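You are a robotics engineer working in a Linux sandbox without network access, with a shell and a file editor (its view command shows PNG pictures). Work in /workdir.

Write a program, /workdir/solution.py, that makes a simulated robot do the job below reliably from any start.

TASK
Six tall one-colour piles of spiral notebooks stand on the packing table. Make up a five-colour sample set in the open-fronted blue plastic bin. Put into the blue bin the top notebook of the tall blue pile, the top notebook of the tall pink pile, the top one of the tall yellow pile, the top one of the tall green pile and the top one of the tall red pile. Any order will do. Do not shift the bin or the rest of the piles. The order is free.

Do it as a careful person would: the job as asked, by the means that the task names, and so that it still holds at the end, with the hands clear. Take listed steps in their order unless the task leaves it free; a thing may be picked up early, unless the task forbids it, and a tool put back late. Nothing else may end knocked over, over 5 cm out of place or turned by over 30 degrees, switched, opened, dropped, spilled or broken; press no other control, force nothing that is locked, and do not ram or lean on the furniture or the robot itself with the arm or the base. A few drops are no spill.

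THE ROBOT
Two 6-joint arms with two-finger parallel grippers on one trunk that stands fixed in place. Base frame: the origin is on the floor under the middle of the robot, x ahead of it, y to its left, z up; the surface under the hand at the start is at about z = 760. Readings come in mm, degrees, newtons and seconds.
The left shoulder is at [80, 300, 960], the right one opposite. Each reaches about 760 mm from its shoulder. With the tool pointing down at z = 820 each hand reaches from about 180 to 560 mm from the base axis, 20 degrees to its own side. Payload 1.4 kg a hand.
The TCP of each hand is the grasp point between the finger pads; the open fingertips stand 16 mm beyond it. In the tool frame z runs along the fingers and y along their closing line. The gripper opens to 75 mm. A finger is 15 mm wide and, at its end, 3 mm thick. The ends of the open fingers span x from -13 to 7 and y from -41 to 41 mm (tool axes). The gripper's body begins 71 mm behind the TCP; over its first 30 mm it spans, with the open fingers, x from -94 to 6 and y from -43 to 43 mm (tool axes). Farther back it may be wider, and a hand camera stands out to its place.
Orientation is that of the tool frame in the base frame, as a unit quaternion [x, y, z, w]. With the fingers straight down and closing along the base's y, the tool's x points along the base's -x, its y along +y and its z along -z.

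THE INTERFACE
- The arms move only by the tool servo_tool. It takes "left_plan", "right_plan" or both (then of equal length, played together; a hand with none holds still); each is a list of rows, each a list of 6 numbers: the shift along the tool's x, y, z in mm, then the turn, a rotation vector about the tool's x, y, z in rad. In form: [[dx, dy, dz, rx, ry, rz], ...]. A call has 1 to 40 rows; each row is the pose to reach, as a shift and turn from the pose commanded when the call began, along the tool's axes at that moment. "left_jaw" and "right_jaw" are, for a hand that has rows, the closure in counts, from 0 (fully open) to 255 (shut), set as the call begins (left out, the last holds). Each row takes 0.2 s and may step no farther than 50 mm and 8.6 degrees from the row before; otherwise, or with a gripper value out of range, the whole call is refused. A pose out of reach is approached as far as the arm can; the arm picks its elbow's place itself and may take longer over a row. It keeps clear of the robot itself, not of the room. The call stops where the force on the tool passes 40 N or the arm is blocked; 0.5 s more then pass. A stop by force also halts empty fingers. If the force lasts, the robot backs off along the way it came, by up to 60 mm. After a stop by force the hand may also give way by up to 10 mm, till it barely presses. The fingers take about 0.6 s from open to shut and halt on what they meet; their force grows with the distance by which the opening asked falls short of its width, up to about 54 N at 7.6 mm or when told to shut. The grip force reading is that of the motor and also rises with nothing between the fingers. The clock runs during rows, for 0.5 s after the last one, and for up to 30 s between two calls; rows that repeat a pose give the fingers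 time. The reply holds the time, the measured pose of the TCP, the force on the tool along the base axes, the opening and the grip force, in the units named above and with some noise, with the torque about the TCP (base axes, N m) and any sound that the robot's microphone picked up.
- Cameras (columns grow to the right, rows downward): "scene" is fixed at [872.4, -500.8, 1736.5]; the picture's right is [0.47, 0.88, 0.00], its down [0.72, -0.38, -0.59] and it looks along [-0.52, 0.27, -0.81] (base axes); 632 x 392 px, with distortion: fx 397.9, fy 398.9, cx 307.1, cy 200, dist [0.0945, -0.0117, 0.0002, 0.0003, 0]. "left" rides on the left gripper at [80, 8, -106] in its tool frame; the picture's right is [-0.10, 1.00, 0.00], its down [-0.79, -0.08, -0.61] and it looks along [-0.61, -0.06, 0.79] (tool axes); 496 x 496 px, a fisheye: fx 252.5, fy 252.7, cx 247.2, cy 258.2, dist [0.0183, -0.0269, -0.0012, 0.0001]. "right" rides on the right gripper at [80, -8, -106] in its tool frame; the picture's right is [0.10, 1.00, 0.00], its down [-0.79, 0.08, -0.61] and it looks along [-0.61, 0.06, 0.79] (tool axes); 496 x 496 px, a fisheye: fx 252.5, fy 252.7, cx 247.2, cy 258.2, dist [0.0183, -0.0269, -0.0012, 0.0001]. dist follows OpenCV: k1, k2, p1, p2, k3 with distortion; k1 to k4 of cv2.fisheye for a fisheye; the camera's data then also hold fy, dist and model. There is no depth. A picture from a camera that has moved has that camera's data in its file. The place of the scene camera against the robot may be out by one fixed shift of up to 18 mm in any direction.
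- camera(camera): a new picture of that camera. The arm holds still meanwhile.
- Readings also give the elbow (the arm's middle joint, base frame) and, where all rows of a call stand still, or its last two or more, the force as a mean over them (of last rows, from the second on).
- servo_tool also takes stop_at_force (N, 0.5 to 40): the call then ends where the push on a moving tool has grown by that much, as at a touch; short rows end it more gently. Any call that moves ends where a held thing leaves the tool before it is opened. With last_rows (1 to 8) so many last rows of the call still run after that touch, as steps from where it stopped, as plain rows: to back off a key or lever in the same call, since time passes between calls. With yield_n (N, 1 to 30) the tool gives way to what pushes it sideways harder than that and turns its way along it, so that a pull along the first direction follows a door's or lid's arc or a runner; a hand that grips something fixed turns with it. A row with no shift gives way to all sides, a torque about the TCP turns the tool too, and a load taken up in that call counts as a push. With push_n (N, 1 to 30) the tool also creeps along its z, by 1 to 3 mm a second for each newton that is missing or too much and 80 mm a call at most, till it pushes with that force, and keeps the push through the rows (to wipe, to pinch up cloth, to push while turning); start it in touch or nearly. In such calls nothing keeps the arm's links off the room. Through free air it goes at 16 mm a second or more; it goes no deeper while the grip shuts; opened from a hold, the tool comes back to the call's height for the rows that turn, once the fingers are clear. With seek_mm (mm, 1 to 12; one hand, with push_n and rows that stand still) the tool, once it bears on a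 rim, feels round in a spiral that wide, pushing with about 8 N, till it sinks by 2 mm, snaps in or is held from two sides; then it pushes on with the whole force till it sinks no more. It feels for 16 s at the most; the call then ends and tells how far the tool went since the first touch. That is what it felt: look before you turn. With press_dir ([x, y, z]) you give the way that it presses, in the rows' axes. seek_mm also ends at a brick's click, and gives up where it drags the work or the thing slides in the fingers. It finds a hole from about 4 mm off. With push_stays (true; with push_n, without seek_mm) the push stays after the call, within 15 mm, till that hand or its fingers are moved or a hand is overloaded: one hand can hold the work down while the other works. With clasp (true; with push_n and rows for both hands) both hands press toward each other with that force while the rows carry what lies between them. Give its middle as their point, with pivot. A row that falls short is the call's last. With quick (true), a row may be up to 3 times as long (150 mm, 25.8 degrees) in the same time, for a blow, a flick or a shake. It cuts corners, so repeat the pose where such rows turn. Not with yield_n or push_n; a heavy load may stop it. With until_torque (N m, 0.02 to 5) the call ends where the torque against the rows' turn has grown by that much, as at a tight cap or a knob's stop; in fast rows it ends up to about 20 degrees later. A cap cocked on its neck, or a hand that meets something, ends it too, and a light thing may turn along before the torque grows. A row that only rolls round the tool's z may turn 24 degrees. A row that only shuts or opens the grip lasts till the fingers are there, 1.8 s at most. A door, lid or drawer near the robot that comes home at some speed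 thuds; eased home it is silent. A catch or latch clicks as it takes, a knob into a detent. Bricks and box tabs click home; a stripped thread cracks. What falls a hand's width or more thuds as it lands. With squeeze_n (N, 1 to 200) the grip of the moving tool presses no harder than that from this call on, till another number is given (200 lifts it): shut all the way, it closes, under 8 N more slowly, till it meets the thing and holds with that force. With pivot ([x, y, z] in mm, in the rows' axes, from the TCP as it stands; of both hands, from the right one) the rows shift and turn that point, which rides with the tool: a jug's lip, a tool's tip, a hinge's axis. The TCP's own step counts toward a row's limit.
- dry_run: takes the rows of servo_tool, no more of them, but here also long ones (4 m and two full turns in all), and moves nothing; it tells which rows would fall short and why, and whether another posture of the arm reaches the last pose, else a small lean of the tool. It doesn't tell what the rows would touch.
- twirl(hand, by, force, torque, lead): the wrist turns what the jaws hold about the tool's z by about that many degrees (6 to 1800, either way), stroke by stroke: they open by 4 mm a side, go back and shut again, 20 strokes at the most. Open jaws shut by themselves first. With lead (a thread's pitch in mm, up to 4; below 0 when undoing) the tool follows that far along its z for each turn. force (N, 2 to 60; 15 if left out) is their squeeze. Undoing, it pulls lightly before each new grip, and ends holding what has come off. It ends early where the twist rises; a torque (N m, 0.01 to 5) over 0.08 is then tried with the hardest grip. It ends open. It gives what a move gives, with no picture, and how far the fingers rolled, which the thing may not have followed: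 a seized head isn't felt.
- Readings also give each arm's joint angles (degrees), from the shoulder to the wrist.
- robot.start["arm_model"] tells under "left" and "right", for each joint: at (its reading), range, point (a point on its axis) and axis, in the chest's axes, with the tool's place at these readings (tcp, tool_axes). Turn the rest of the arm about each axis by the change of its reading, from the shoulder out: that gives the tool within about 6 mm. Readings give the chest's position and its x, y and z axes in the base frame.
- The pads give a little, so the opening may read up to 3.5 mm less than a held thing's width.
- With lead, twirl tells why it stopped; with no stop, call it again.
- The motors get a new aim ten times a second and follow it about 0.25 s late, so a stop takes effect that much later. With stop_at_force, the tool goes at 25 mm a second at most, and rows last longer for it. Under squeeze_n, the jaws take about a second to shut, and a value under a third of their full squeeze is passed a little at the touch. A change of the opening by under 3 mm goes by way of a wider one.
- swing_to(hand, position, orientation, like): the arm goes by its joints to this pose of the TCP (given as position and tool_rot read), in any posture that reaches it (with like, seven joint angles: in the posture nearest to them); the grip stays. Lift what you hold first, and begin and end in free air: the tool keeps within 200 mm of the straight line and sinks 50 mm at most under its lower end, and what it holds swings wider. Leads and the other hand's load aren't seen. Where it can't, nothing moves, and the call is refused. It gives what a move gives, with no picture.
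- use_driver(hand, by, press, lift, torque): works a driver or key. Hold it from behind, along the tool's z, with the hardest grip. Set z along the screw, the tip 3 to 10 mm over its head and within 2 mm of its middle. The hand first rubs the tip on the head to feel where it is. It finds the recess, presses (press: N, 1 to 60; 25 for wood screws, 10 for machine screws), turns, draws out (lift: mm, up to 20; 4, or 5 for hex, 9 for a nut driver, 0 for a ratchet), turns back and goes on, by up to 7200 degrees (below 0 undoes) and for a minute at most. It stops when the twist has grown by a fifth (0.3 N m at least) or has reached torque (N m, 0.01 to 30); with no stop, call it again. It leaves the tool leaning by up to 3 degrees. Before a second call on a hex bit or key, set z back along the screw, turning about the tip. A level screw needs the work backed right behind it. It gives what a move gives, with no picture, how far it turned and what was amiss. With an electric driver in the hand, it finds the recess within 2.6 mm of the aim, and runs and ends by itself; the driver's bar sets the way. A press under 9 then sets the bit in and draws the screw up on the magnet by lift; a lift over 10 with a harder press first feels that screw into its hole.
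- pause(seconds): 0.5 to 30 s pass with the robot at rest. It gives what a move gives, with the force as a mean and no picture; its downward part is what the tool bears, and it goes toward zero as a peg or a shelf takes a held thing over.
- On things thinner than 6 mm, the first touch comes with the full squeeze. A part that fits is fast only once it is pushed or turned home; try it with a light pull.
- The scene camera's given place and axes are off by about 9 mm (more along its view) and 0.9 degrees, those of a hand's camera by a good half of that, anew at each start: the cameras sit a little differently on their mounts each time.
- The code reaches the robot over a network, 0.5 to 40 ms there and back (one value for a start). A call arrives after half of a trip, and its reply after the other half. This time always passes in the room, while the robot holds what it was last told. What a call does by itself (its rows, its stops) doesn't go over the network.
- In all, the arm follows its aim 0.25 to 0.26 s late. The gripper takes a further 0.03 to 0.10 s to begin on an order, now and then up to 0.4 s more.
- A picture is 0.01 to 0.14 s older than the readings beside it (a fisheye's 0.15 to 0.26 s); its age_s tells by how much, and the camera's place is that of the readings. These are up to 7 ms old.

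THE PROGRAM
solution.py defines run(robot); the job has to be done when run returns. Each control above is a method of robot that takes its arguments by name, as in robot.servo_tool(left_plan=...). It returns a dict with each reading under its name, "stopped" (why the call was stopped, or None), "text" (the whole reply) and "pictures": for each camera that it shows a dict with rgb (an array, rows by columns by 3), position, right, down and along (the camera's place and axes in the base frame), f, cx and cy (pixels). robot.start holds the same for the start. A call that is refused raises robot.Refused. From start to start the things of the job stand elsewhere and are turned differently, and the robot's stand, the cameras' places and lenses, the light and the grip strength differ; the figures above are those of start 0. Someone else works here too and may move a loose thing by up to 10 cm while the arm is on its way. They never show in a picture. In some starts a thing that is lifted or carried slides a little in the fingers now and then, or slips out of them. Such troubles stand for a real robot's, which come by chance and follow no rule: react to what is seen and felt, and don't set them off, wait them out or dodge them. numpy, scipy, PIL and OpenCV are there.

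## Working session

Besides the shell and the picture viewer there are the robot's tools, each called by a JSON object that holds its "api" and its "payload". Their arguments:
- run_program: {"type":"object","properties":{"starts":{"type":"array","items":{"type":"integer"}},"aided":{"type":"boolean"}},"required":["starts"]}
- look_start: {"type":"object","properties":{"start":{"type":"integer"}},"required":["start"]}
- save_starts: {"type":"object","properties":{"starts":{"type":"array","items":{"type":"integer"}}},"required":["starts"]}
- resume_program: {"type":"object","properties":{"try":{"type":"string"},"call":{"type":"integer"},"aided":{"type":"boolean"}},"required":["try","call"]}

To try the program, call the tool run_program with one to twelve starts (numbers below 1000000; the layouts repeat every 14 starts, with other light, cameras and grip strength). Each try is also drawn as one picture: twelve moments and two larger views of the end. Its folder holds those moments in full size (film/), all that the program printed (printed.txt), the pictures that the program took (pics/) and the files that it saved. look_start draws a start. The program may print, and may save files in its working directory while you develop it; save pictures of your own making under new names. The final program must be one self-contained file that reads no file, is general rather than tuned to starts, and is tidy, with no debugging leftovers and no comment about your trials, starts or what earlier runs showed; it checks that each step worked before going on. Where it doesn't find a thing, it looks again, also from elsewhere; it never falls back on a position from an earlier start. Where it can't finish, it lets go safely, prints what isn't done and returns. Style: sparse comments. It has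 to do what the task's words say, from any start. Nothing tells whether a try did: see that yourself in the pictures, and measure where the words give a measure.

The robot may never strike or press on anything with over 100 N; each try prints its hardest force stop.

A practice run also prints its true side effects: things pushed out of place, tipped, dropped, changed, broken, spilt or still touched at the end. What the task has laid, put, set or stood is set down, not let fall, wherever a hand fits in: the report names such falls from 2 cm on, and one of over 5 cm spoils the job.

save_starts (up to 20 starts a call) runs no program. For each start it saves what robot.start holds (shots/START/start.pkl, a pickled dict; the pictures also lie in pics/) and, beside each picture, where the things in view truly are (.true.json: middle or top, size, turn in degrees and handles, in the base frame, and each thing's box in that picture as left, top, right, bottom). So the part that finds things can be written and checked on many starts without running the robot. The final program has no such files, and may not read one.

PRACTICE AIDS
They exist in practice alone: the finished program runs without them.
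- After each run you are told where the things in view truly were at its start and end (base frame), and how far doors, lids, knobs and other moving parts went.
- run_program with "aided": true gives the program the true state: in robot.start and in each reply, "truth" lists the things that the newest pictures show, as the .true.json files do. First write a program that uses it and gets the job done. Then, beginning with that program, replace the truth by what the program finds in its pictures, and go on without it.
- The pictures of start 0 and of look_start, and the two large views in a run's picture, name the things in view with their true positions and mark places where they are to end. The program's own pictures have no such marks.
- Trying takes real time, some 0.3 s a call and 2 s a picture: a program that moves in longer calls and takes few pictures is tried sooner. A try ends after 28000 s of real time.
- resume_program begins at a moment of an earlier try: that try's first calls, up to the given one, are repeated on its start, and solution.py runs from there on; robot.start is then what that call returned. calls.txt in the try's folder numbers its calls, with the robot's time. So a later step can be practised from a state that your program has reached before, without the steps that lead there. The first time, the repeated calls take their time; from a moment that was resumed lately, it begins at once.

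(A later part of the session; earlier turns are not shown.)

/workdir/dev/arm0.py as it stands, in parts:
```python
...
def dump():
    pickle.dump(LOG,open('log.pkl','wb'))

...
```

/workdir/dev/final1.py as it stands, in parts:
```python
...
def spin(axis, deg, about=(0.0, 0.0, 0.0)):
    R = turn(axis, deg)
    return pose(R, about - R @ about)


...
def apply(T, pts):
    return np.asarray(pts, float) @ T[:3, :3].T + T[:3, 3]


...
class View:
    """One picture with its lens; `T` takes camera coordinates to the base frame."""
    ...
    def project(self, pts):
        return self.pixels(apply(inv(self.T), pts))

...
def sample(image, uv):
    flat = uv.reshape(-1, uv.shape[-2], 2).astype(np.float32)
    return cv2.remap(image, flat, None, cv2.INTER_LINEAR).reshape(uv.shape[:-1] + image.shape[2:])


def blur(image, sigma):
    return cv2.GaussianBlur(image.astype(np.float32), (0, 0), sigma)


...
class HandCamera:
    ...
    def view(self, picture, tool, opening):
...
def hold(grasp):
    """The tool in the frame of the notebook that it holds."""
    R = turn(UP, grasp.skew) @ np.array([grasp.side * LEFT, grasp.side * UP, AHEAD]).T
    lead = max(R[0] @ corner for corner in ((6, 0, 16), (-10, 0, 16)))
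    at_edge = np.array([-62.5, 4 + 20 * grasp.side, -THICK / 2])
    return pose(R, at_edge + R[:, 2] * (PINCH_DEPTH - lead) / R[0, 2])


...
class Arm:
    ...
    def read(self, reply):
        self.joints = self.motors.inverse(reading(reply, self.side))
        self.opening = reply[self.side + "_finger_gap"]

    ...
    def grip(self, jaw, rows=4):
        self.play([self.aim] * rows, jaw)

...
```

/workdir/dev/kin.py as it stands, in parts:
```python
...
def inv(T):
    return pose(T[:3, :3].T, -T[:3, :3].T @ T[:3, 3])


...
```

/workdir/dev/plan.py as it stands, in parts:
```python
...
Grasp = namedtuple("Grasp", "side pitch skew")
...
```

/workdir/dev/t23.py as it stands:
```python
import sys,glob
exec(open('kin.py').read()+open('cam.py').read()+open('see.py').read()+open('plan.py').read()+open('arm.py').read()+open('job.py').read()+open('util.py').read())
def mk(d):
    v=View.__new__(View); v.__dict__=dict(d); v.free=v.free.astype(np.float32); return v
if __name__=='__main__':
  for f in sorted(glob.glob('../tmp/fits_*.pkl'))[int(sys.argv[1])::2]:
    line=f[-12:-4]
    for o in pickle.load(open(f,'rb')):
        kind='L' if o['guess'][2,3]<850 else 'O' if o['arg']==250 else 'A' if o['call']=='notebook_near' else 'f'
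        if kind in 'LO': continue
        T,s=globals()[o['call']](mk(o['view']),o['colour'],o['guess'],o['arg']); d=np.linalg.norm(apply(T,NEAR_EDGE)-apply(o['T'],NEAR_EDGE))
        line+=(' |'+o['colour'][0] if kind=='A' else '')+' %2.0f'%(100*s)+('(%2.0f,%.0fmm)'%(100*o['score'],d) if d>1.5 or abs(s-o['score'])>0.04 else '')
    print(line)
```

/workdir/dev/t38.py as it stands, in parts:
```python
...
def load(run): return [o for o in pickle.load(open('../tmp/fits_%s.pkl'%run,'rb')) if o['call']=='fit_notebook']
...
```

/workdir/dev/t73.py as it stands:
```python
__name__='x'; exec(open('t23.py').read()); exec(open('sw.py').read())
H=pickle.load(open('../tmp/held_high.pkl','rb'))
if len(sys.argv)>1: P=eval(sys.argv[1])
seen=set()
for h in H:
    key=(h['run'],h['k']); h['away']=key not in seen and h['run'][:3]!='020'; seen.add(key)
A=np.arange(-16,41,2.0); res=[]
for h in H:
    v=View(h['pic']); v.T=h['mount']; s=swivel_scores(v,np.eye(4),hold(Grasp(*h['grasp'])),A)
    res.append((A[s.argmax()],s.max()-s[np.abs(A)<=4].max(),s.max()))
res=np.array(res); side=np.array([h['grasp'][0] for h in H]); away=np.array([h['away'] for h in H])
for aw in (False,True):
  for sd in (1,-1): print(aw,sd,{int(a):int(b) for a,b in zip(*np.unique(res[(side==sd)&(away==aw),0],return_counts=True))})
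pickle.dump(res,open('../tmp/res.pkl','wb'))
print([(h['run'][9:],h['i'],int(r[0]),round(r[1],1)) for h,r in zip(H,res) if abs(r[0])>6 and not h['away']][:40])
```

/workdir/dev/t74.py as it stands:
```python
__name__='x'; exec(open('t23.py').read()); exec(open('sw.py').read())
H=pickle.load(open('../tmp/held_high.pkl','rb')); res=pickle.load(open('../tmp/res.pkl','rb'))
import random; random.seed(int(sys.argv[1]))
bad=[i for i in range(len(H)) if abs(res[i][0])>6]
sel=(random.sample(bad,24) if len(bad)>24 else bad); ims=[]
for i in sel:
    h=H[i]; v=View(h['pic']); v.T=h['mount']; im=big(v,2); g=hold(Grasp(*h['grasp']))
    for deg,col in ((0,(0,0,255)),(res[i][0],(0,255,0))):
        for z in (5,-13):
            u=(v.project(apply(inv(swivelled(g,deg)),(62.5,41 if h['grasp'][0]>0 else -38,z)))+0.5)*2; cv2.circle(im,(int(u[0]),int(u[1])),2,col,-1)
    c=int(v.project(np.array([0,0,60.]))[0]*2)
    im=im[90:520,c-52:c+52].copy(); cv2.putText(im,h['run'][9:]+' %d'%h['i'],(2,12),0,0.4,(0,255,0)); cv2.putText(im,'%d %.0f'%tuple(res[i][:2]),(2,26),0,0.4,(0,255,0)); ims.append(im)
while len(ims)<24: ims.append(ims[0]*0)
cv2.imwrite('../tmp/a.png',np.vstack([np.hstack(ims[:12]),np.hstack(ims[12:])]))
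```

View /workdir/tmp/a.png

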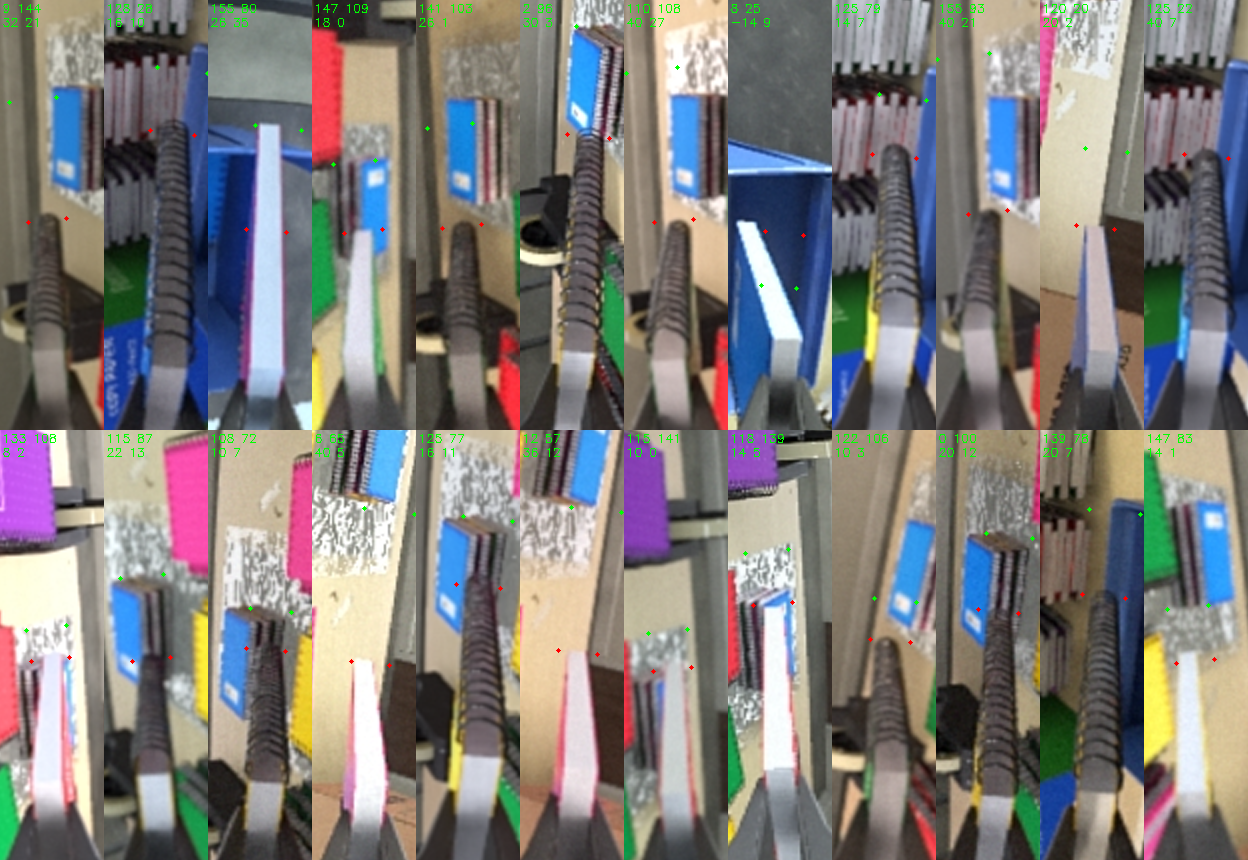

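```bash
cd /workdir/dev; cat > sw.py <<'E'
def swivelled(grip, deg):
    return grip @ spin(LEFT, -deg, (-2.0, 0.0, 8.0))


def swivel_scores(view, tool, grip, angles):
    image = np.log(blur(view.rgb, 0.7) + 12)
    spiral = apply(grip @ inv(tool), view.T[:3, 3])[1] < 0
    near, off = (-38.0, 41.0) if spiral else (41.0, -35.0)

    def ending(book, corners, inward):
        """How clearly a smooth strip ends at each of these corners."""
        uv, inner = view.project(apply(book, corners)), view.project(apply(book, corners + inward))
        along = (inner - uv) / np.linalg.norm(inner - uv, axis=1, keepdims=True)
        line = uv[:, None] + along[:, None] * np.array([-2, 2, 6, 10, 14])[:, None]
        change = np.stack([np.linalg.norm(np.diff(sample(image, line + k * along[:, None, ::-1] * [1, -1]), axis=1), axis=-1) for k in (-1.5, 1.5)])
        return np.log((np.minimum(change[..., 0].min(0), P[0]) + P[1]) / (change[..., 1:].mean((0, 2)) + P[2]))

    sway, slide = np.arange(-9, 9.1, 1.5), np.arange(-4, 11.0)
    tips = np.array([(62.5, near, -4 + s) for s in sway])
    heels = np.array([(-62.5 + s, off, -4 + z) for s in slide for z in (-1.5, 0, 1.5)])
    out = []
    for deg in angles:
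        book = tool @ inv(swivelled(grip, deg))
        out.append([(ending(book, tips, [-20, 0, 0]) - (sway / P[3]) ** 2).max(),
                    (ending(book, heels, [0, np.sign(near) * 10, 0]) - ((heels[:, 0] + 62.5 - P[5]) / P[4]) ** 2).max()])
    return np.sum(out, 1)
P = [0.5, 0.03, 0.12, 8, 7, 2.5]
E
sed -i 's/A=np.arange(-16,41,2.0)/A=np.arange(-16,41,1.0)/' t73.py
time python3 t73.py | sed 's/np.float64//g'; python3 t74.py 1
```

```text
False 1 {-15: 1, -4: 1, -3: 3, -2: 8, -1: 16, 0: 42, 1: 23, 2: 16, 3: 8, 4: 1, 5: 1, 6: 1, 9: 1, 10: 1, 13: 1, 15: 2, 18: 1, 26: 1}
False -1 {-11: 1, -7: 1, -6: 1, -3: 4, -2: 11, -1: 13, 0: 19, 1: 12, 2: 9, 4: 1, 5: 1, 14: 1, 18: 1, 21: 1, 23: 2, 29: 1, 30: 2, 31: 4, 32: 2, 33: 1, 34: 1, 38: 1, 40: 1}
True 1 {-4: 1, -3: 2, -2: 3, -1: 18, 0: 34, 1: 27, 2: 16, 3: 8, 4: 1, 5: 2, 6: 2, 8: 2, 9: 2, 11: 1, 37: 1, 38: 2}
True -1 {-5: 2, -4: 1, -3: 7, -2: 9, -1: 14, 0: 17, 1: 19, 2: 7, 3: 2, 4: 3, 5: 5, 6: 1, 8: 1, 24: 1, 35: 1}
[('12', 130, 30, (1.3)), ('8', 25, 15, (3.4)), ('108', 23, 14, (0.3)), ('108', 74, 31, (0.2)), ('108', 133, 23, (0.1)), ('110', 23, 15, (3.0)), ('110', 110, 31, (0.2)), ('113', 76, 9, (0.3)), ('113', 106, 38, (0.1)), ('114', 51, 30, (0.3)), ('114', 78, 32, (0.3)), ('114', 105, 33, (0.5)), ('114', 136, 32, (0.3)), ('120', 22, 18, (1.9)), ('125', 22, -7, (0.9)), ('125', 51, -11, (0.3)), ('125', 79, 40, (0.9)), ('125', 137, 23, (0.0)), ('126', 109, 18, (0.3)), ('128', 30, 31, (0.4)), ('128', 89, 29, (0.2)), ('128', 117, 31, (0.2)), ('128', 146, 34, (0.6)), ('122', 137, 21, (0.7)), ('140', 21, -15, (0.3)), ('155', 80, 26, (1.4)), ('155', 90, 10, (0.6)), ('155', 92, 13, (2.2))]
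real	0m8.693s
user	0m8.109s
sys	0m0.765s
```

View /workdir/tmp/a.png

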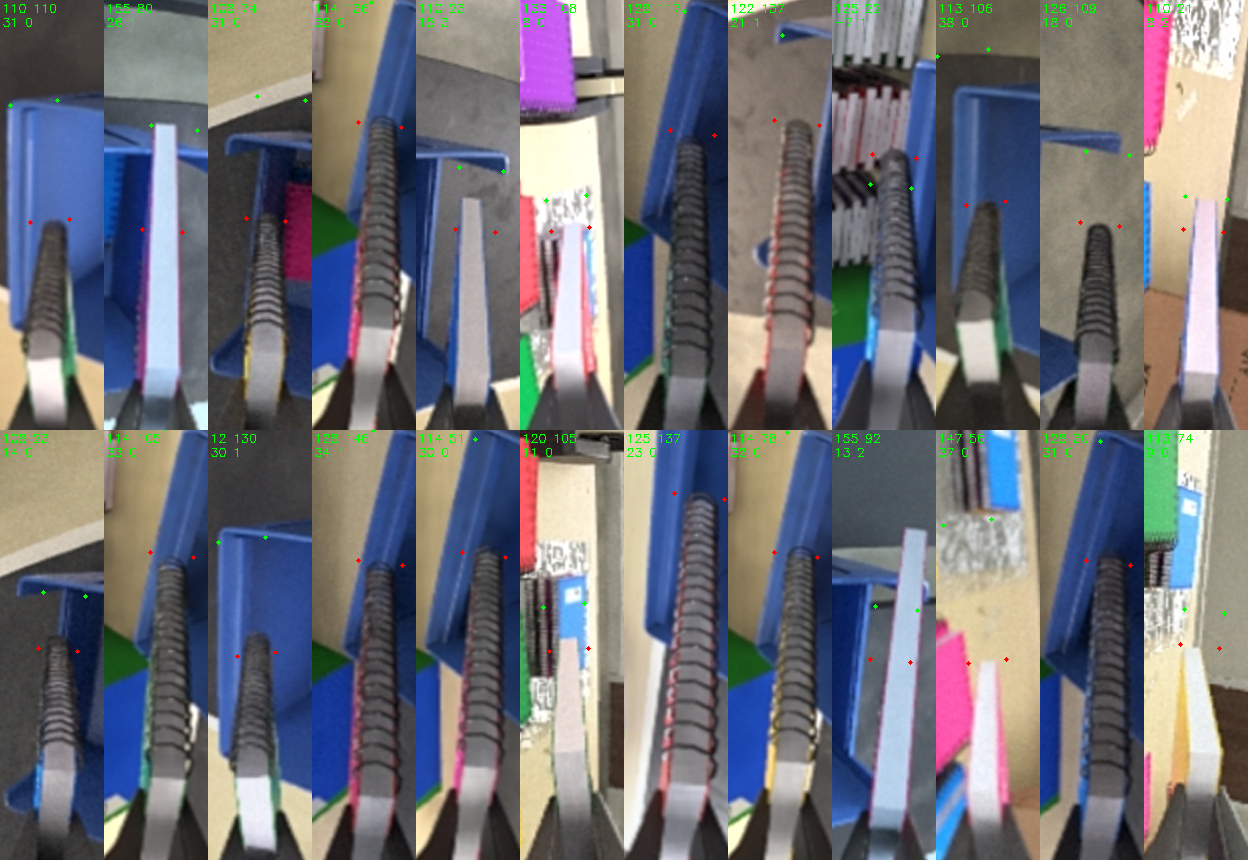

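```bash
cd /workdir/dev; cat > t75.py <<'E'
__name__='x'; exec(open('t23.py').read()); exec(open('sw.py').read())
H=pickle.load(open('../tmp/held_high.pkl','rb'))
A=np.arange(-24,45,1.0); SW=np.arange(-9,9.1,1.5)
def feats(view,tool,grip):
    image=np.log(blur(view.rgb,0.8)+12)
    spiral=apply(grip@inv(tool),view.T[:3,3])[1]<0
    y,off,half=(-38.0,41.0,5.0) if spiral else (41.0,-35.0,4.0)
    books=np.array([tool@inv(swivelled(grip,d)) for d in A])
    def px(p): return view.project(np.einsum('aij,...j->a...i',books[:,:3,:3],p)+books[:,:3,3].reshape((len(A),)+(1,)*(p.ndim-1)+(3,)))
    def S(uv): return sample(image,uv.reshape(len(A),-1,2)).reshape(uv.shape[:-1]+(3,))
    ends=px(np.array([[[(x,y,-4+s+side*half) for side in (-1,1)] for x,s in ((-52,0.1*w),(62.5,w))] for w in SW]))
    near,far=ends[:,:,0],ends[:,:,1]
    run=(far-near).mean(2); L=np.linalg.norm(run,axis=-1); ahead=run/L[...,None]
    ac=far[:,:,1]-far[:,:,0]; ac/=np.linalg.norm(ac,axis=-1,keepdims=True)
    rims=near[:,:,None]+(far-near)[:,:,None]*np.linspace(0,1,50)[:,None,None]
    outw=1.8*np.stack([-ac,ac],2)[:,:,None]
    side=np.linalg.norm(S(rims-outw)-S(rims+outw),axis=-1)
    mid=S(rims.mean(3)); own=np.median(mid[:,:,:16],2)[:,:,None]
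    def alike(c,a=0.12,b=0.7): d=c-own; return np.exp(-d.var(-1)/a**2-(d.mean(-1)/b)**2)
    al=alike(mid); edged=np.minimum(side/0.25,1).mean(-1)
    t=np.array([3,-2,-6,-10,-14.])[:,None]
    tipl=far.mean(2)[:,:,None]+ahead[:,:,None]*t
    prof=np.stack([S(tipl+k*ac[:,:,None]) for k in (-1.5,1.5)])
    ch=np.linalg.norm(np.diff(prof,axis=3),axis=-1)
    tr=far[:,:,None]+ahead[:,:,None,None]*np.arange(-14,-1,2.)[:,None,None]
    tside=np.linalg.norm(S(tr-outw)-S(tr+outw),axis=-1).mean(2)
    br=tr+18*ahead[:,:,None,None]
    bside=np.linalg.norm(S(br-outw)-S(br+outw),axis=-1).mean(2)
    slide=np.arange(-4,11.)
    heels=np.array([(-62.5+s,off,-4+z) for s in slide for z in (-1.5,0,1.5)])
    uv,inner=px(heels),px(heels+[0,np.sign(y)*10,0]); al_=(inner-uv)/np.linalg.norm(inner-uv,axis=-1,keepdims=True)
    line=uv[:,:,None]+al_[:,:,None]*np.array([-2,2,6,10,14])[:,None]
    hc=np.stack([np.linalg.norm(np.diff(S(line+k*al_[:,:,None,::-1]*[1,-1]),axis=2),axis=-1) for k in (-1.5,1.5)])
    heel=(np.log((np.minimum(hc[...,0].min(0),0.5)+0.03)/(hc[...,1:].mean((0,3))+0.12))-((heels[:,0]+60)/7)**2).max(1)
    F=dict(L=L/20,ae=L/20*(al*edged).mean(-1),a=L/20*al.mean(-1),e=L/20*edged.mean(-1),la=L/20*np.log(al+0.05).mean(-1),
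      tip=np.log(np.minimum(ch[...,0].min(0),0.6)+0.05),rough=np.log(ch[...,1:].mean((0,3))+0.1),heel=heel[:,None]+0*L,sway=(SW/8)**2+0*L,
      beyond=alike(prof.mean(0)[:,:,:1])[...,0],tipalike=alike(prof.mean(0)[:,:,1:]).mean(-1),tside=np.log(np.minimum(tside,0.6)+0.05).mean(-1),bside=np.log(np.minimum(bside,0.6)+0.05).mean(-1),
      wander=L/20*np.minimum(np.linalg.norm(mid-np.median(mid,2)[:,:,None],axis=-1),1).mean(-1))
    return F
seen=set(); X=[]
for h in H:
    key=(h['run'],h['k']); h['away']=key not in seen and h['run'][:3]!='020'; seen.add(key)
    v=View(h['pic']); v.T=h['mount']; F=feats(v,np.eye(4),hold(Grasp(*h['grasp']))); X.append(np.stack(list(F.values()),-1).astype(np.float32))
pickle.dump((np.array(X),list(F),[{k:h[k] for k in ('run','i','k','grasp','away')} for h in H]),open('../tmp/feat.pkl','wb'))
E
time python3 t75.py; cat > t76.py <<'E'
import pickle,sys,numpy as np
from scipy.optimize import minimize
from scipy.special import logsumexp
X,names,H=pickle.load(open('../tmp/feat.pkl','rb')); A=np.arange(-24,45,1.0)
known={('020_start155',80):26,('020_start155',90):34,('020_start155',92):34,('020_start155',101):-16,('013_start110',21):8,('013_start110',23):8,('018_start118',139):14,('018_start118',141):14}
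lab=np.array([known.get((h['run'],h['i']),0) for h in H]); ok=np.abs(A[None]-lab[:,None])<=5
def fit(use,show=False):
    Z=X[...,[names.index(u) for u in use]].astype(float)
    def f(w):
        s=Z@w; a=logsumexp(s,(1,2),keepdims=True); s2=np.where(ok[:,:,None],s,-1e9); b=logsumexp(s2,(1,2),keepdims=True)
        l=(a-b).ravel(); wt=1/(1+l/3)
        g=np.einsum('n,nas,nask->k',wt,np.exp(s-a)-np.exp(s2-b),Z)
        return (3*np.log1p(l/3)).sum()+0.1*w@w,g+0.2*w
    r=minimize(f,np.zeros(len(use)),jac=True,method='L-BFGS-B',options=dict(maxiter=60)); s=(Z@r.x).max(2)
    est=A[s.argmax(1)]; margin=np.where(ok,s,-99).max(1)-np.where(np.abs(A[None]-lab[:,None])>8,s,-99).max(1)
    print('%.1f'%r.fun,dict(zip(use,r.x.round(1).tolist())),'bad',(margin<0).sum(),'close',(margin<2).sum())
    if show:
        print([(h['run'][9:],h['i'],h['away']*'A',int(e),round(float(m),1)) for h,e,m in zip(H,est,margin) if m<2])
        print([(h['run'][9:],h['i'],int(e),round(float(m),1)) for h,e,m,l in zip(H,est,margin,lab) if l])
        pickle.dump(np.c_[est,margin],open('../tmp/res.pkl','wb'))
    return r.fun
for a in sys.argv[1:]: fit(names if a=='all' else a.split(','),True)
E
time python3 t76.py all
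```

```text
30.6 {'L': -2.1, 'ae': 2.7, 'a': -0.3, 'e': 1.3, 'la': 0.7, 'tip': 3.4, 'rough': -2.5, 'heel': 2.8, 'sway': -1.7, 'beyond': -0.3, 'tipalike': -0.6, 'tside': 2.5, 'bside': -0.8, 'wander': -2.6} bad 5 close 16
[('0', 100, 'A', -1, 1.6), ('8', 25, '', -12, -2.0), ('108', 72, 'A', 6, -0.6), ('111', 79, '', 2, 1.8), ('112', 91, 'A', 2, 1.8), ('113', 74, 'A', -1, 1.8), ('115', 87, 'A', 1, 1.7), ('118', 139, 'A', -1, -11.4), ('118', 141, '', -1, -17.1), ('120', 77, 'A', -2, 1.7), ('125', 51, '', 2, 1.8), ('119', 81, 'A', 2, 2.0), ('122', 78, 'A', 6, -0.8), ('136', 73, 'A', 6, 0.4), ('140', 74, 'A', 0, 1.7), ('155', 48, '', 0, 0.7)]
[('110', 21, 7, 7.6), ('110', 23, 7, 9.1), ('118', 139, -1, -11.4), ('118', 141, -1, -17.1), ('155', 80, 26, 10.9), ('155', 90, 33, 9.6), ('155', 92, 33, 7.8), ('155', 101, -17, 5.6)]
real	0m10.934s
user	0m10.165s
sys	0m0.944s

real	0m1.267s
user	0m2.139s
sys	0m0.100s
```

```bash
cd /workdir/dev; sed -i "s/,('018_start118',139):14,('018_start118',141):14//" t76.py; python3 t76.py all L,ae,tip,rough,heel,sway,tside,wander L,ae,tip,rough,heel,sway,tside L,ae,tip,rough,heel,sway tip,rough,heel,sway,tside,wander L,e,tip,rough,heel,sway,wander L,e,tip,rough,heel,sway,wander,tside | cut -c1-700
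```

```text
19.9 {'L': -2.1, 'ae': 2.6, 'a': -0.3, 'e': 1.5, 'la': 1.9, 'tip': 3.7, 'rough': -2.6, 'heel': 3.0, 'sway': -1.6, 'beyond': -0.4, 'tipalike': -0.3, 'tside': 3.1, 'bside': -0.7, 'wander': -2.5} bad 3 close 9
[('8', 25, '', -12, -2.0), ('108', 72, 'A', 6, -0.5), ('111', 79, '', 2, 1.7), ('113', 74, 'A', -1, 1.7), ('120', 77, 'A', -2, 1.8), ('119', 81, 'A', 2, 1.9), ('122', 78, 'A', 6, -0.6), ('136', 73, 'A', 6, 0.8), ('155', 48, '', 0, 0.3)]
[('110', 21, 7, 7.9), ('110', 23, 7, 10.8), ('155', 80, 26, 11.6), ('155', 90, 33, 11.5), ('155', 92, 33, 8.2), ('155', 101, -17, 7.1)]
21.6 {'L': -2.5, 'ae': 4.4, 'tip': 3.9, 'rough': -2.6, 'heel': 3.1, 'sway': -1.9, 'tside': 3.0, 'wander': -2.7} bad 1 close 12
[('0', 169, 'A', -3, 1.6), ('2', 61, '', -1, 1.6), ('8', 25, '', -12, -2.4), ('108', 72, 'A', 6, 0.4), ('111', 79, '', 2, 1.8), ('113', 74, 'A', -1, 1.4), ('115', 43, 'A', 5, 1.6), ('120', 77, 'A', -2, 0.8), ('119', 81, 'A', 2, 1.3), ('122', 78, 'A', 6, 0.4), ('136', 73, 'A', 2, 0.9), ('155', 48, '', 0, 0.7)]
[('110', 21, 7, 7.2), ('110', 23, 8, 10.3), ('155', 80, 26, 10.5), ('155', 90, 33, 10.8), ('155', 92, 33, 7.0), ('155', 101, -17, 5.3)]
23.4 {'L': -3.1, 'ae': 4.3, 'tip': 4.1, 'rough': -2.8, 'heel': 3.0, 'sway': -2.6, 'tside': 3.3} bad 2 close 12
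[('0', 169, 'A', -3, 1.1), ('2', 61, '', -1, 1.3), ('8', 25, '', -12, -3.6), ('108', 72, 'A', 6, 0.2), ('111', 79, '', 2, 1.9), ('120', 77, 'A', -2, 0.9), ('125', 22, '', -1, 0.7), ('125', 51, '', 2, 0.9), ('119', 81, 'A', 2, 1.4), ('122', 78, 'A', 9, -0.1), ('136', 73, 'A', 2, 1.1), ('155', 48, '', 0, 1.3)]
[('110', 21, 7, 5.2), ('110', 23, 8, 9.8), ('155', 80, 26, 10.3), ('155', 90, 33, 10.0), ('155', 92, 33, 6.8), ('155', 101, -17, 3.3)]
27.2 {'L': -4.3, 'ae': 5.9, 'tip': 4.3, 'rough': -2.8, 'heel': 3.0, 'sway': -2.4} bad 3 close 14
[('0', 169, 'A', -3, 1.3), ('2', 61, '', -1, 1.2), ('8', 25, '', -12, -3.4), ('108', 72, 'A', 6, 0.5), ('112', 91, 'A', 1, 1.5), ('120', 77, 'A', -2, 0.6), ('125', 22, '', 42, -0.2), ('125', 51, '', 2, 0.4), ('119', 81, 'A', 2, 0.8), ('122', 78, 'A', 9, -0.3), ('136', 73, 'A', 2, 1.8), ('155', 48, '', 0, 0.7), ('155', 123, '', -1, 1.6), ('155', 101, '', -17, 1.1)]
[('110', 21, 7, 4.9), ('110', 23, 8, 5.2), ('155', 80, 26, 11.1), ('155', 90, 33, 4.2), ('155', 92, 33, 7.2), ('155', 101, -17, 1.1)]
35.0 {'tip': 3.9, 'rough': -3.6, 'heel': 3.5, 'sway': -3.4, 'tside': 5.0, 'wander': -3.0} bad 6 close 24
[('0', 137, '', 0, 0.1), ('0', 169, 'A', -7, -0.5), ('2', 61, '', -1, 0.2), ('2', 177, 'A', 0, 1.8), ('5', 57, 'A', -1, 1.6), ('8', 25, '', 15, -8.3), ('108', 21, 'A', 2, 1.0), ('108', 23, '', 3, 0.2), ('110', 21, 'A', 7, 1.8), ('111', 79, '', -16, -0.6), ('113', 74, 'A', -1, 0.3), ('113', 76, '', -1, 1.9), ('114', 103, 'A', -3, 1.8), ('115', 43, 'A', 44, -4.9), ('120', 77, 'A', 40, -1.4), ('125', 22, '', -1, 0.2), ('125', 51, '', 2, 0.6), ('122', 78, 'A', 1, 1.2), ('133', 21, 'A', -1, 1.7), ('136', 73, 'A', 7, 1.6), ('140', 21, '', -14, -0.6), ('142', 105, 'A', -3, 1.9), ('155', 48, '', 0, 0.1), ('155', 123, '', -1, 1.9)]
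[('110', 21, 7, 1.8), ('110', 23, 7, 10.8), ('155', 80, 26, 7.5), ('155', 90, 33, 6.4), ('155', 92, 33, 2.8), ('155', 101, -17, 4.6)]
27.6 {'L': -3.2, 'e': 5.1, 'tip': 4.1, 'rough': -2.6, 'heel': 2.8, 'sway': -2.6, 'wander': -4.9} bad 1 close 17
[('0', 169, 'A', -3, 1.0), ('12', 57, 'A', 0, 1.6), ('2', 61, '', -1, 1.7), ('8', 25, '', 15, -3.9), ('108', 23, '', 1, 2.0), ('108', 72, 'A', 6, 0.8), ('113', 74, 'A', -1, 1.4), ('120', 77, 'A', 7, 0.0), ('120', 105, 'A', 2, 1.7), ('125', 22, '', -1, 0.6), ('125', 51, '', 3, 0.9), ('119', 81, 'A', 2, 1.3), ('122', 78, 'A', 6, 0.1), ('122', 137, '', 1, 1.8), ('136', 73, 'A', 2, 1.1), ('155', 48, '', 0, 0.7), ('155', 123, '', -1, 1.9)]
[('110', 21, 7, 5.9), ('110', 23, 7, 7.2), ('155', 80, 26, 10.7), ('155', 90, 33, 6.0), ('155', 92, 33, 7.1), ('155', 101, -17, 3.3)]
24.1 {'L': -2.3, 'e': 3.9, 'tip': 3.9, 'rough': -2.6, 'heel': 2.8, 'sway': -2.5, 'wander': -4.4, 'tside': 3.1} bad 1 close 14
[('0', 169, 'A', -3, 1.2), ('2', 61, '', -1, 1.6), ('8', 25, '', 15, -5.2), ('108', 72, 'A', 6, 0.6), ('111', 79, '', 2, 1.5), ('113', 74, 'A', -1, 1.9), ('115', 43, 'A', 5, 1.4), ('115', 87, 'A', 2, 1.9), ('120', 77, 'A', -2, 0.9), ('125', 51, '', 2, 1.9), ('119', 81, 'A', 2, 1.8), ('122', 78, 'A', 1, 0.7), ('136', 73, 'A', 2, 0.6), ('155', 48, '', 0, 1.0)]
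[('110', 21, 7, 6.2), ('110', 23, 7, 11.1), ('155', 80, 26, 10.1), ('155', 90, 33, 10.4), ('155', 92, 33, 6.6), ('155', 101, -17, 5.3)]
```

```bash
cd /workdir/dev; grep -n -A3 "above yellow" ../runs/021_start148/notes.txt | cut -c1-150 | head -40; grep -n "yellow\|WEAK" ../runs/021_start148/notes.txt | tail -5 | cut -c1-150; (python3 t48.py 021_start155 yellow | cut -c1-200; cp ../tmp/a.png ../tmp/b.png) & sleep 1; wait; python3 t48.py 021_start148 yellow | cut -c1-200; python3 -c "
import cv2,numpy as np
cv2.imwrite('/workdir/tmp/a.png',np.vstack([cv2.imread('/workdir/tmp/a.png'),cv2.imread('/workdir/tmp/b.png')]))"
```

```text
56:above yellow left (1, 25, 0) 0.30 [-13.   24.6 -24.1   1.4  10.    3.7]
57-find_pile ['blue', 'pink', 'yellow', 'green', 'red']
58-find_pile []
59-find_pile []
--
112:above yellow left (1, 25, -10) 0.13 [137.2 -65.1  -5.9 -17.8   3.1 -17.2]
113-find_pile ['blue', 'pink', 'yellow', 'green', 'red']
114-find_pile []
115-find_pile []
--
122:above yellow left (1, 30, 0) 0.77 [ -3.8  38.  -14.    1.6  -2.6   1.7]
123-   bias [ 0.9  1.3 -0.   1.5 -1.7  0.8] [ -4.4  34.5 -13.8   1.5  -2.6   1.4] [714.  152.8 898.2]
124-WEAK 0.36 [ 15.4   8.4 -14.8   2.9   2.    3.9]
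125-sight 0.44 [-12.5  20.4   5.1   2.7   2.8   3.3]
113:find_pile ['blue', 'pink', 'yellow', 'green', 'red']
120:SETBACK yellow its pile is nowhere to be seen
122:above yellow left (1, 30, 0) 0.77 [ -3.8  38.  -14.    1.6  -2.6   1.7]
124:WEAK 0.36 [ 15.4   8.4 -14.8   2.9   2.    3.9]
126:SETBACK yellow lost sight of the notebook
yellow: its pile is nowhere to be seen
All five notebooks lie in the bin.
[[[203 230 114]
  [207 237 144]]] 61 notebook_near 0.0 [716.2  43.8 912. ] [716.2  43.8 912. ]
[[[203 230 114]
  [207 237 144]]] 61 notebook_near 0.0 [716.2  43.8 912. ] [716.2  43.8 912. ]
[[[111 110 110]
  [239 231 100]]] 137 notebook_near 0.8390150371573011 [736.7  42.1 912. ] [703.4  47.1 891.5]
[[[255 255 133]
  [255 255 141]]] 139 fit_notebook 0.8793614370234071 [704.2  45.7 892.6] [700.8  42.7 894.2]
[[[254 252 131]
  [255 252 116]]] 142 fit_notebook 0.8698613525878021 [700.8  42.7 894.2] [702.   43.8 894.9]
[[[247 238 114]
  [246 234  92]]] 144 fit_notebook 0.8570893250141356 [702.   43.8 894.9] [702.4  45.1 893.7]
yellow: its pile is nowhere to be seen
yellow: its pile is nowhere to be seen
yellow: lost sight of the notebook
Not seen in the bin: yellow
[[[254 255 224]
  [255 254 175]]] 66 notebook_near 0.302424395995378 [726.  139.6 912. ] [713.  164.1 887.9]
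[[[254 255 224]
  [255 254 175]]] 66 notebook_near 0.302424395995378 [726.  139.6 912. ] [713.  164.1 887.9]
[[[88 59 49]
  [92 40 50]]] 140 notebook_near 0.0 [718.5 118.4 912. ] [718.5 118.4 912. ]
[[[88 59 49]
  [92 40 50]]] 140 notebook_near 0.12967078542892874 [718.5 118.4 912. ] [855.7  53.3 906.1]
[[[115  65  59]
  [ 82  50  44]]] 158 notebook_near 0.7708380079405811 [718.5 118.4 912. ] [714.7 156.4 898. ]
[[[255 255 232]
  [255 255 171]]] 160 fit_notebook 0.3613973453823305 [714.  152.8 898.2] [729.9 162.  884.3]
[[[255 255 232]
  [255 255 171]]] 160 notebook_near 0.4378231778528061 [714.  152.8 898.2] [700.8 172.7 903.2]
```

View /workdir/tmp/a.png

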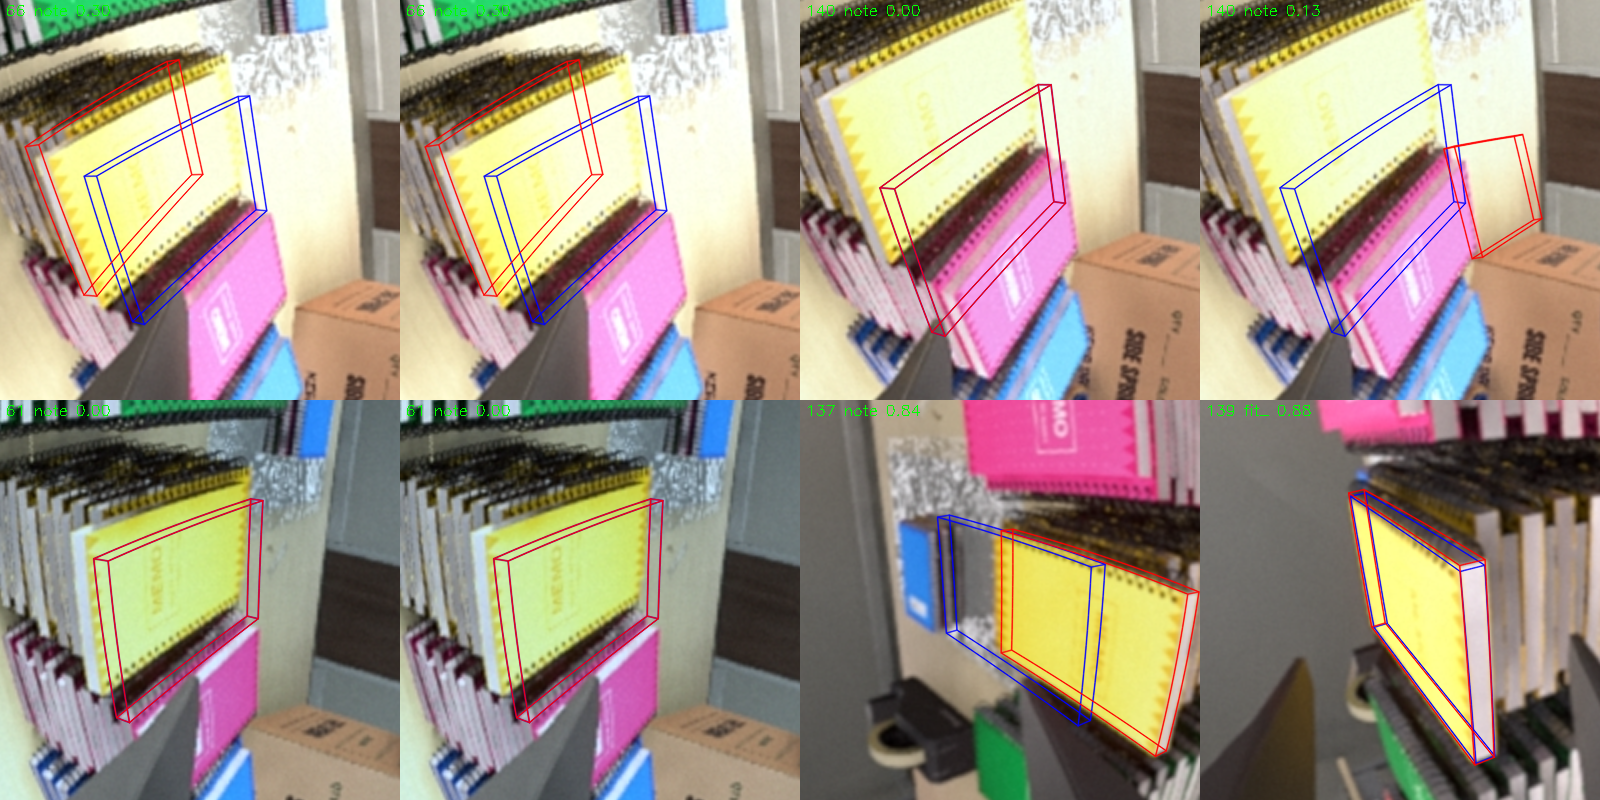

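```bash
cd /workdir/dev; ls ../tmp/*.pkl | xargs -n1 basename | tr '\n' ' '; cat t51.py; cat t56.py
```

```text
bins_009_start0.pkl bins_010_start12.pkl bins_010_start13.pkl bins_010_start2.pkl bins_010_start5.pkl bins_010_start6.pkl bins_010_start8.pkl bins_010_start9.pkl bins_013_start101.pkl bins_013_start103.pkl bins_013_start104.pkl bins_013_start105.pkl bins_013_start106.pkl bins_013_start107.pkl bins_013_start108.pkl bins_013_start110.pkl bins_013_start111.pkl bins_013_start112.pkl bins_013_start113.pkl bins_013_start114.pkl bprep_013_start101.pkl bprep_013_start103.pkl bprep_013_start104.pkl bprep_013_start105.pkl bprep_013_start106.pkl bprep_013_start107.pkl bprep_013_start108.pkl bprep_013_start110.pkl bprep_013_start111.pkl bprep_013_start112.pkl bprep_013_start113.pkl bprep_013_start114.pkl cons_013_start101.pkl cons_013_start103.pkl cons_013_start104.pkl cons_013_start105.pkl cons_013_start106.pkl cons_013_start107.pkl cons_013_start108.pkl cons_013_start110.pkl cons_013_start111.pkl cons_013_start112.pkl cons_013_start113.pkl cons_013_start114.pkl feat.pkl fits2_018_start119.pkl fits2_019_start133.pkl fits2_021_start148.pkl fits2_021_start155.pkl fits_009_start7.pkl fits_010_start10.pkl fits_010_start12.pkl fits_010_start13.pkl fits_010_start2.pkl fits_010_start5.pkl fits_010_start6.pkl fits_010_start8.pkl fits_010_start9.pkl held.pkl held_high.pkl lags.pkl obs_007_start3.pkl obs_008_start0.pkl obs_008_start1.pkl obs_008_start7.pkl picks.pkl prep_009_start7.pkl prep_010_start12.pkl prep_010_start2.pkl prep_010_start5.pkl prep_010_start6.pkl prep_010_start8.pkl prep_010_start9.pkl ref0.pkl ref1.pkl res.pkl set_013_start101.pkl set_013_start103.pkl set_013_start104.pkl set_013_start105.pkl set_013_start106.pkl set_013_start107.pkl set_013_start108.pkl set_013_start110.pkl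 set_013_start111.pkl set_013_start112.pkl set_013_start113.pkl set_013_start114.pkl set_018_start115.pkl set_018_start117.pkl set_018_start118.pkl set_018_start119.pkl set_018_start120.pkl set_018_start121.pkl set_018_start122.pkl set_018_start124.pkl set_018_start125.pkl set_018_start126.pkl set_018_start127.pkl set_018_start128.pkl set_019_start119.pkl set_019_start122.pkl set_019_start133.pkl set_019_start136.pkl set_019_start139.pkl set_019_start140.pkl set_019_start141.pkl set_019_start142.pkl import pickle,glob,sys
import numpy as np
from replay import replay
for d in sorted(glob.glob('/workdir/runs/%s'%sys.argv[1]))[int(sys.argv[2])::2]:
    run=d.split('/')[-1]; obs=[]; depth=[0]
    L0=pickle.load(open(d+'/log.pkl','rb'))
    def hook(G,r):
        for name in ('notebook_near','fit_notebook'):
            def wrap(f,name):
                def g(view,c,guess,*a,**k):
                    depth[0]+=1
                    T,sc=f(view,c,guess,*a,**k)
                    depth[0]-=1
                    if depth[0]==0:
                        v=dict(view.__dict__); v['free']=v['free']>0.5
                        obs.append(dict(i=r.i,view=v,colour=c,guess=guess.copy(),T=T,score=sc,call=name,arg=a[0],truth=L0[r.i][1].get('truth'),truth0=L0[0][1].get('truth')))
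                    return T,sc
                return g
            G[name]=wrap(G[name],name)
    replay(run,hook)
    pickle.dump(obs,open('/workdir/tmp/set_%s.pkl'%run,'wb')); print(run,len(obs),flush=True)
__name__='x'; exec(open('t23.py').read())
import time
cv2.setNumThreads(1)
R=pickle.load(open('../tmp/ref%s.pkl'%sys.argv[1],'rb'))
def miss(T,o): return np.linalg.norm(apply(T,NEAR_EDGE)-apply(o['ref'],NEAR_EDGE))
rng=np.random.default_rng(1); res=[]; t=time.time()
for o in R:
    if o['call']!='notebook_near': continue
    v=mk(o['view'])
    T,s=notebook_near(v,o['colour'],o['guess'],60); res.append((miss(T,o),s))
    if miss(T,o)>5 or s<0.68: print(o['run'],o['i'],o['colour'],'miss %.1f score %.2f ref %.2f'%(miss(T,o),s,o['rs']),o['guess'][2,3].round(),T[2,3].round(),o['ref'][2,3].round())
print(len(res),np.percentile(res,[5,50,95],axis=0),time.time()-t)
```

```bash
cd /workdir/dev; (python3 t51.py '021*' 0 > /dev/null & python3 t51.py '021*' 1 >/dev/null; wait); cat > t77.py <<'E'
__name__='x'; exec(open('t23.py').read())
rows=[]
for f in sorted(glob.glob('../tmp/set_*.pkl')):
    run=f[11:-4]; L=pickle.load(open('../runs/%s/log.pkl'%run,'rb'))
    for o in pickle.load(open(f,'rb')):
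        side=list(L[o['i']][1]['pictures'])[0]
        v=mk(o['view']); rgb=blur(v.rgb,2.0)
        body=np.median(rgb[385:440,215:280].reshape(-1,3),0)
        rr,cc=np.indices(v.free.shape); disc=np.hypot(rr-258,cc-247)<250
        p=rgb[disc]; p=p[(p.max(1)<235)&(p.min(1)>30)]; lg=np.log(p); lg-=lg.mean(1,keepdims=True)
        m=np.zeros(3)
        for _ in range(5): w=np.exp(-((lg-m)**2).sum(1)/0.12**2); m=w@lg/w.sum()
        hue=None
        if o['score']>0.7:
            uv=v.project(apply(o['T'],np.mgrid[-50:51:4.0,-24:38:4.0,0:1].reshape(3,-1).T))[None]
            hue=np.median(sample(v.rgb,uv)[0],0)
        rows.append(dict(run=run,side=side,colour=o['colour'],body=body,mode=m,cover=hue,i=o['i']))
pickle.dump(rows,open('../tmp/wb.pkl','wb'))
E
python3 t77.py; cat > t78.py <<'E'
import pickle,numpy as np
np.set_printoptions(precision=2,suppress=True,linewidth=200)
R=pickle.load(open('../tmp/wb.pkl','rb'))
def hue(c): r,g,b=c; return np.degrees(np.arctan2(0.866*(g-b),r-(g+b)/2))%360
for key in sorted({(r['run'],r['side']) for r in R}):
    S=[r for r in R if (r['run'],r['side'])==key]
    b=np.log([r['body'] for r in S]); b-=b[:,1:2]; m=np.array([r['mode'] for r in S]); m-=m[:,1:2]
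    print(key[0][9:],key[1][0],len(S),'body',np.median(b,0)[::2],b.std(0)[::2],'mode',np.median(m,0)[::2],m.std(0)[::2],{c[0]:round(float(np.median([hue(r['cover']) for r in S if r['colour']==c and r['cover'] is not None]))) for c in ('blue','pink','yellow','green') if any(r['colour']==c and r['cover'] is not None for r in S)})
E
python3 t78.py
```

```text
101 l 16 body [ 0.08 -0.12] [0. 0.] mode [ 0.07 -0.14] [0. 0.] {'p': 336, 'y': 50, 'g': 138}
101 r 4 body [ 0.17 -0.19] [0.02 0.01] mode [ 0.06 -0.15] [0. 0.] {'b': 207}
103 l 16 body [-0.06 -0.  ] [0. 0.] mode [-0.03 -0.04] [0. 0.] {'p': 323, 'y': 62, 'g': 140}
103 r 4 body [ 0.01 -0.14] [0.05 0.02] mode [-0.   -0.06] [0. 0.] {'b': 202}
104 l 20 body [ 0.05 -0.01] [0. 0.] mode [ 0.07 -0.06] [0.   0.01] {'y': 50, 'g': 138}
104 r 8 body [0.04 0.01] [0. 0.] mode [ 0.06 -0.05] [0.   0.01] {'b': 211, 'p': 333}
105 l 20 body [ 0.02 -0.04] [0.01 0.01] mode [ 0.04 -0.08] [0.   0.01] {'b': 202, 'p': 329, 'y': 58, 'g': 139}
106 l 12 body [ 0.12 -0.05] [0. 0.] mode [ 0.12 -0.08] [0. 0.] {'y': 60, 'g': 138}
106 r 10 body [0.   0.02] [0. 0.] mode [ 0.02 -0.03] [0. 0.] {'b': 204, 'p': 322}
107 l 10 body [ 0.12 -0.16] [0. 0.] mode [ 0.1  -0.17] [0. 0.] {'g': 131}
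107 r 15 body [ 0.1  -0.14] [0.01 0.01] mode [ 0.07 -0.14] [0.01 0.  ] {'b': 206, 'p': 337, 'y': 57}
108 r 22 body [ 0.07 -0.09] [0.07 0.04] mode [ 0.05 -0.08] [0.   0.01] {'b': 211, 'p': 334, 'y': 52, 'g': 137}
110 l 8 body [ 0.11 -0.07] [0.   0.01] mode [ 0.1  -0.11] [0.   0.01] {'g': 131}
110 r 12 body [ 0.06 -0.04] [0.02 0.03] mode [ 0.05 -0.06] [0.01 0.01] {'b': 206, 'p': 327, 'y': 59}
111 r 21 body [ 0.1  -0.05] [0.02 0.01] mode [ 0.09 -0.08] [0.01 0.01] {'b': 200, 'p': 328, 'y': 60, 'g': 138}
112 r 22 body [ 0.04 -0.06] [0.05 0.05] mode [ 0.05 -0.08] [0.   0.01] {'b': 213, 'p': 335, 'y': 50, 'g': 140}
113 l 8 body [ 0.07 -0.13] [0.01 0.  ] mode [ 0.07 -0.15] [0.   0.01] {'g': 125}
113 r 12 body [ 0.   -0.06] [0.   0.01] mode [ 0.03 -0.09] [0.01 0.01] {'b': 202, 'p': 326, 'y': 60}
114 r 21 body [ 0.09 -0.09] [0.02 0.02] mode [ 0.04 -0.1 ] [0.   0.01] {'b': 205, 'p': 333, 'y': 52, 'g': 137}
115 l 20 body [-0.01 -0.04] [0.01 0.03] mode [-0.01 -0.06] [0. 0.] {'p': 326, 'y': 57, 'g': 141}
115 r 4 body [ 0.17 -0.13] [0.03 0.02] mode [ 0.04 -0.1 ] [0. 0.] {'b': 206}
117 l 16 body [ 0.09 -0.12] [0.01 0.01] mode [ 0.05 -0.11] [0. 0.] {'p': 337, 'y': 51, 'g': 137}
117 r 4 body [-0.01 -0.06] [0.02 0.01] mode [-0.04 -0.05] [0. 0.] {'b': 209}
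118 l 17 body [-0.05  0.02] [0. 0.] mode [-0.02 -0.03] [0.   0.01] {'p': 326, 'y': 56, 'g': 141}
118 r 6 body [-0.04  0.03] [0. 0.] mode [-0.01 -0.02] [0.   0.01] {'b': 204}
119 l 30 body [ 0.12 -0.11] [0.01 0.01] mode [ 0.08 -0.11] [0.01 0.  ] {'b': 201, 'p': 328, 'y': 59, 'g': 137}
120 l 12 body [ 0.06 -0.08] [0.01 0.01] mode [ 0.04 -0.1 ] [0. 0.] {'y': 58, 'g': 135}
120 r 8 body [ 0.02 -0.04] [0. 0.] mode [ 0.02 -0.07] [0. 0.] {'b': 207, 'p': 328}
121 l 8 body [ 0.02 -0.06] [0.03 0.02] mode [ 0.02 -0.08] [0. 0.] {'g': 138}
121 r 12 body [-0.02  0.  ] [0. 0.] mode [ 0.   -0.03] [0.01 0.01] {'b': 203, 'p': 324, 'y': 60}
124 l 8 body [ 0.04 -0.08] [0.   0.01] mode [ 0.03 -0.09] [0. 0.] {'g': 138}
124 r 12 body [ 0.06 -0.1 ] [0. 0.] mode [ 0.04 -0.11] [0. 0.] {'b': 209, 'p': 333, 'y': 51}
125 r 21 body [ 0.07 -0.1 ] [0.04 0.05] mode [ 0.03 -0.05] [0.01 0.01] {'b': 204, 'p': 324, 'y': 58, 'g': 141}
126 r 20 body [ 0.07 -0.07] [0.04 0.03] mode [ 0.06 -0.08] [0.   0.01] {'b': 206, 'p': 333, 'y': 55, 'g': 135}
127 l 8 body [ 0.14 -0.08] [0.02 0.01] mode [ 0.09 -0.09] [0.   0.01] {'g': 135}
127 r 16 body [ 0.06 -0.04] [0. 0.] mode [ 0.07 -0.07] [0.01 0.  ] {'b': 208, 'p': 332, 'y': 53}
128 r 21 body [ 0.08 -0.04] [0.03 0.03] mode [ 0.04 -0.06] [0.   0.01] {'b': 210, 'p': 332, 'y': 51, 'g': 139}
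119 l 20 body [ 0.12 -0.11] [0.01 0.01] mode [ 0.08 -0.1 ] [0. 0.] {'b': 201, 'p': 328, 'y': 59, 'g': 138}
122 r 21 body [ 0.13 -0.13] [0.06 0.04] mode [ 0.11 -0.13] [0.   0.01] {'b': 209, 'p': 334, 'y': 51, 'g': 134}
133 l 23 body [0.03 0.03] [0.03 0.02] mode [ 0.04 -0.03] [0.01 0.01] {'b': 194, 'p': 310, 'y': 60, 'g': 140}
136 r 20 body [ 0.1  -0.09] [0.07 0.04] mode [ 0.03 -0.1 ] [0.   0.01] {'b': 209, 'p': 333, 'y': 52, 'g': 139}
139 r 20 body [ 0.13 -0.39] [0.17 0.16] mode [ 0.05 -0.15] [0.01 0.  ] {'b': 205, 'p': 336, 'y': 52, 'g': 135}
140 r 26 body [ 0.07 -0.11] [0.05 0.04] mode [ 0.09 -0.12] [0.01 0.01] {'b': 211, 'p': 335, 'y': 51, 'g': 138}
141 l 8 body [ 0.1  -0.13] [0.01 0.01] mode [ 0.07 -0.13] [0. 0.] {'g': 136}
141 r 12 body [ 0.06 -0.07] [0. 0.] mode [ 0.05 -0.09] [0. 0.] {'b': 210, 'p': 329, 'y': 57}
142 r 21 body [ 0.12 -0.07] [0.04 0.02] mode [ 0.08 -0.08] [0.01 0.  ] {'b': 203, 'p': 325, 'y': 60, 'g': 137}
145 l 20 body [ 0.05 -0.08] [0.01 0.01] mode [ 0.04 -0.09] [0. 0.] {'b': 201, 'p': 325, 'y': 59, 'g': 137}
147 l 20 body [-0. -0.] [0.   0.01] mode [ 0.02 -0.06] [0.   0.01] {'b': 204, 'p': 327, 'y': 59, 'g': 139}
148 l 15 body [ 0.07 -0.05] [0.01 0.01] mode [ 0.04 -0.05] [0. 0.] {'y': 69, 'g': 141}
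148 r 8 body [ 0.12 -0.07] [0.01 0.01] mode [ 0.11 -0.08] [0.   0.01] {'b': 191, 'p': 308}
155 l 12 body [ 0.08 -0.02] [0.02 0.01] mode [ 0.05 -0.03] [0.01 0.  ] {'y': 58, 'g': 136}
155 r 10 body [-0.07  0.03] [0.02 0.02] mode [-0.1   0.04] [0.01 0.01] {'b': 207, 'p': 314}
```

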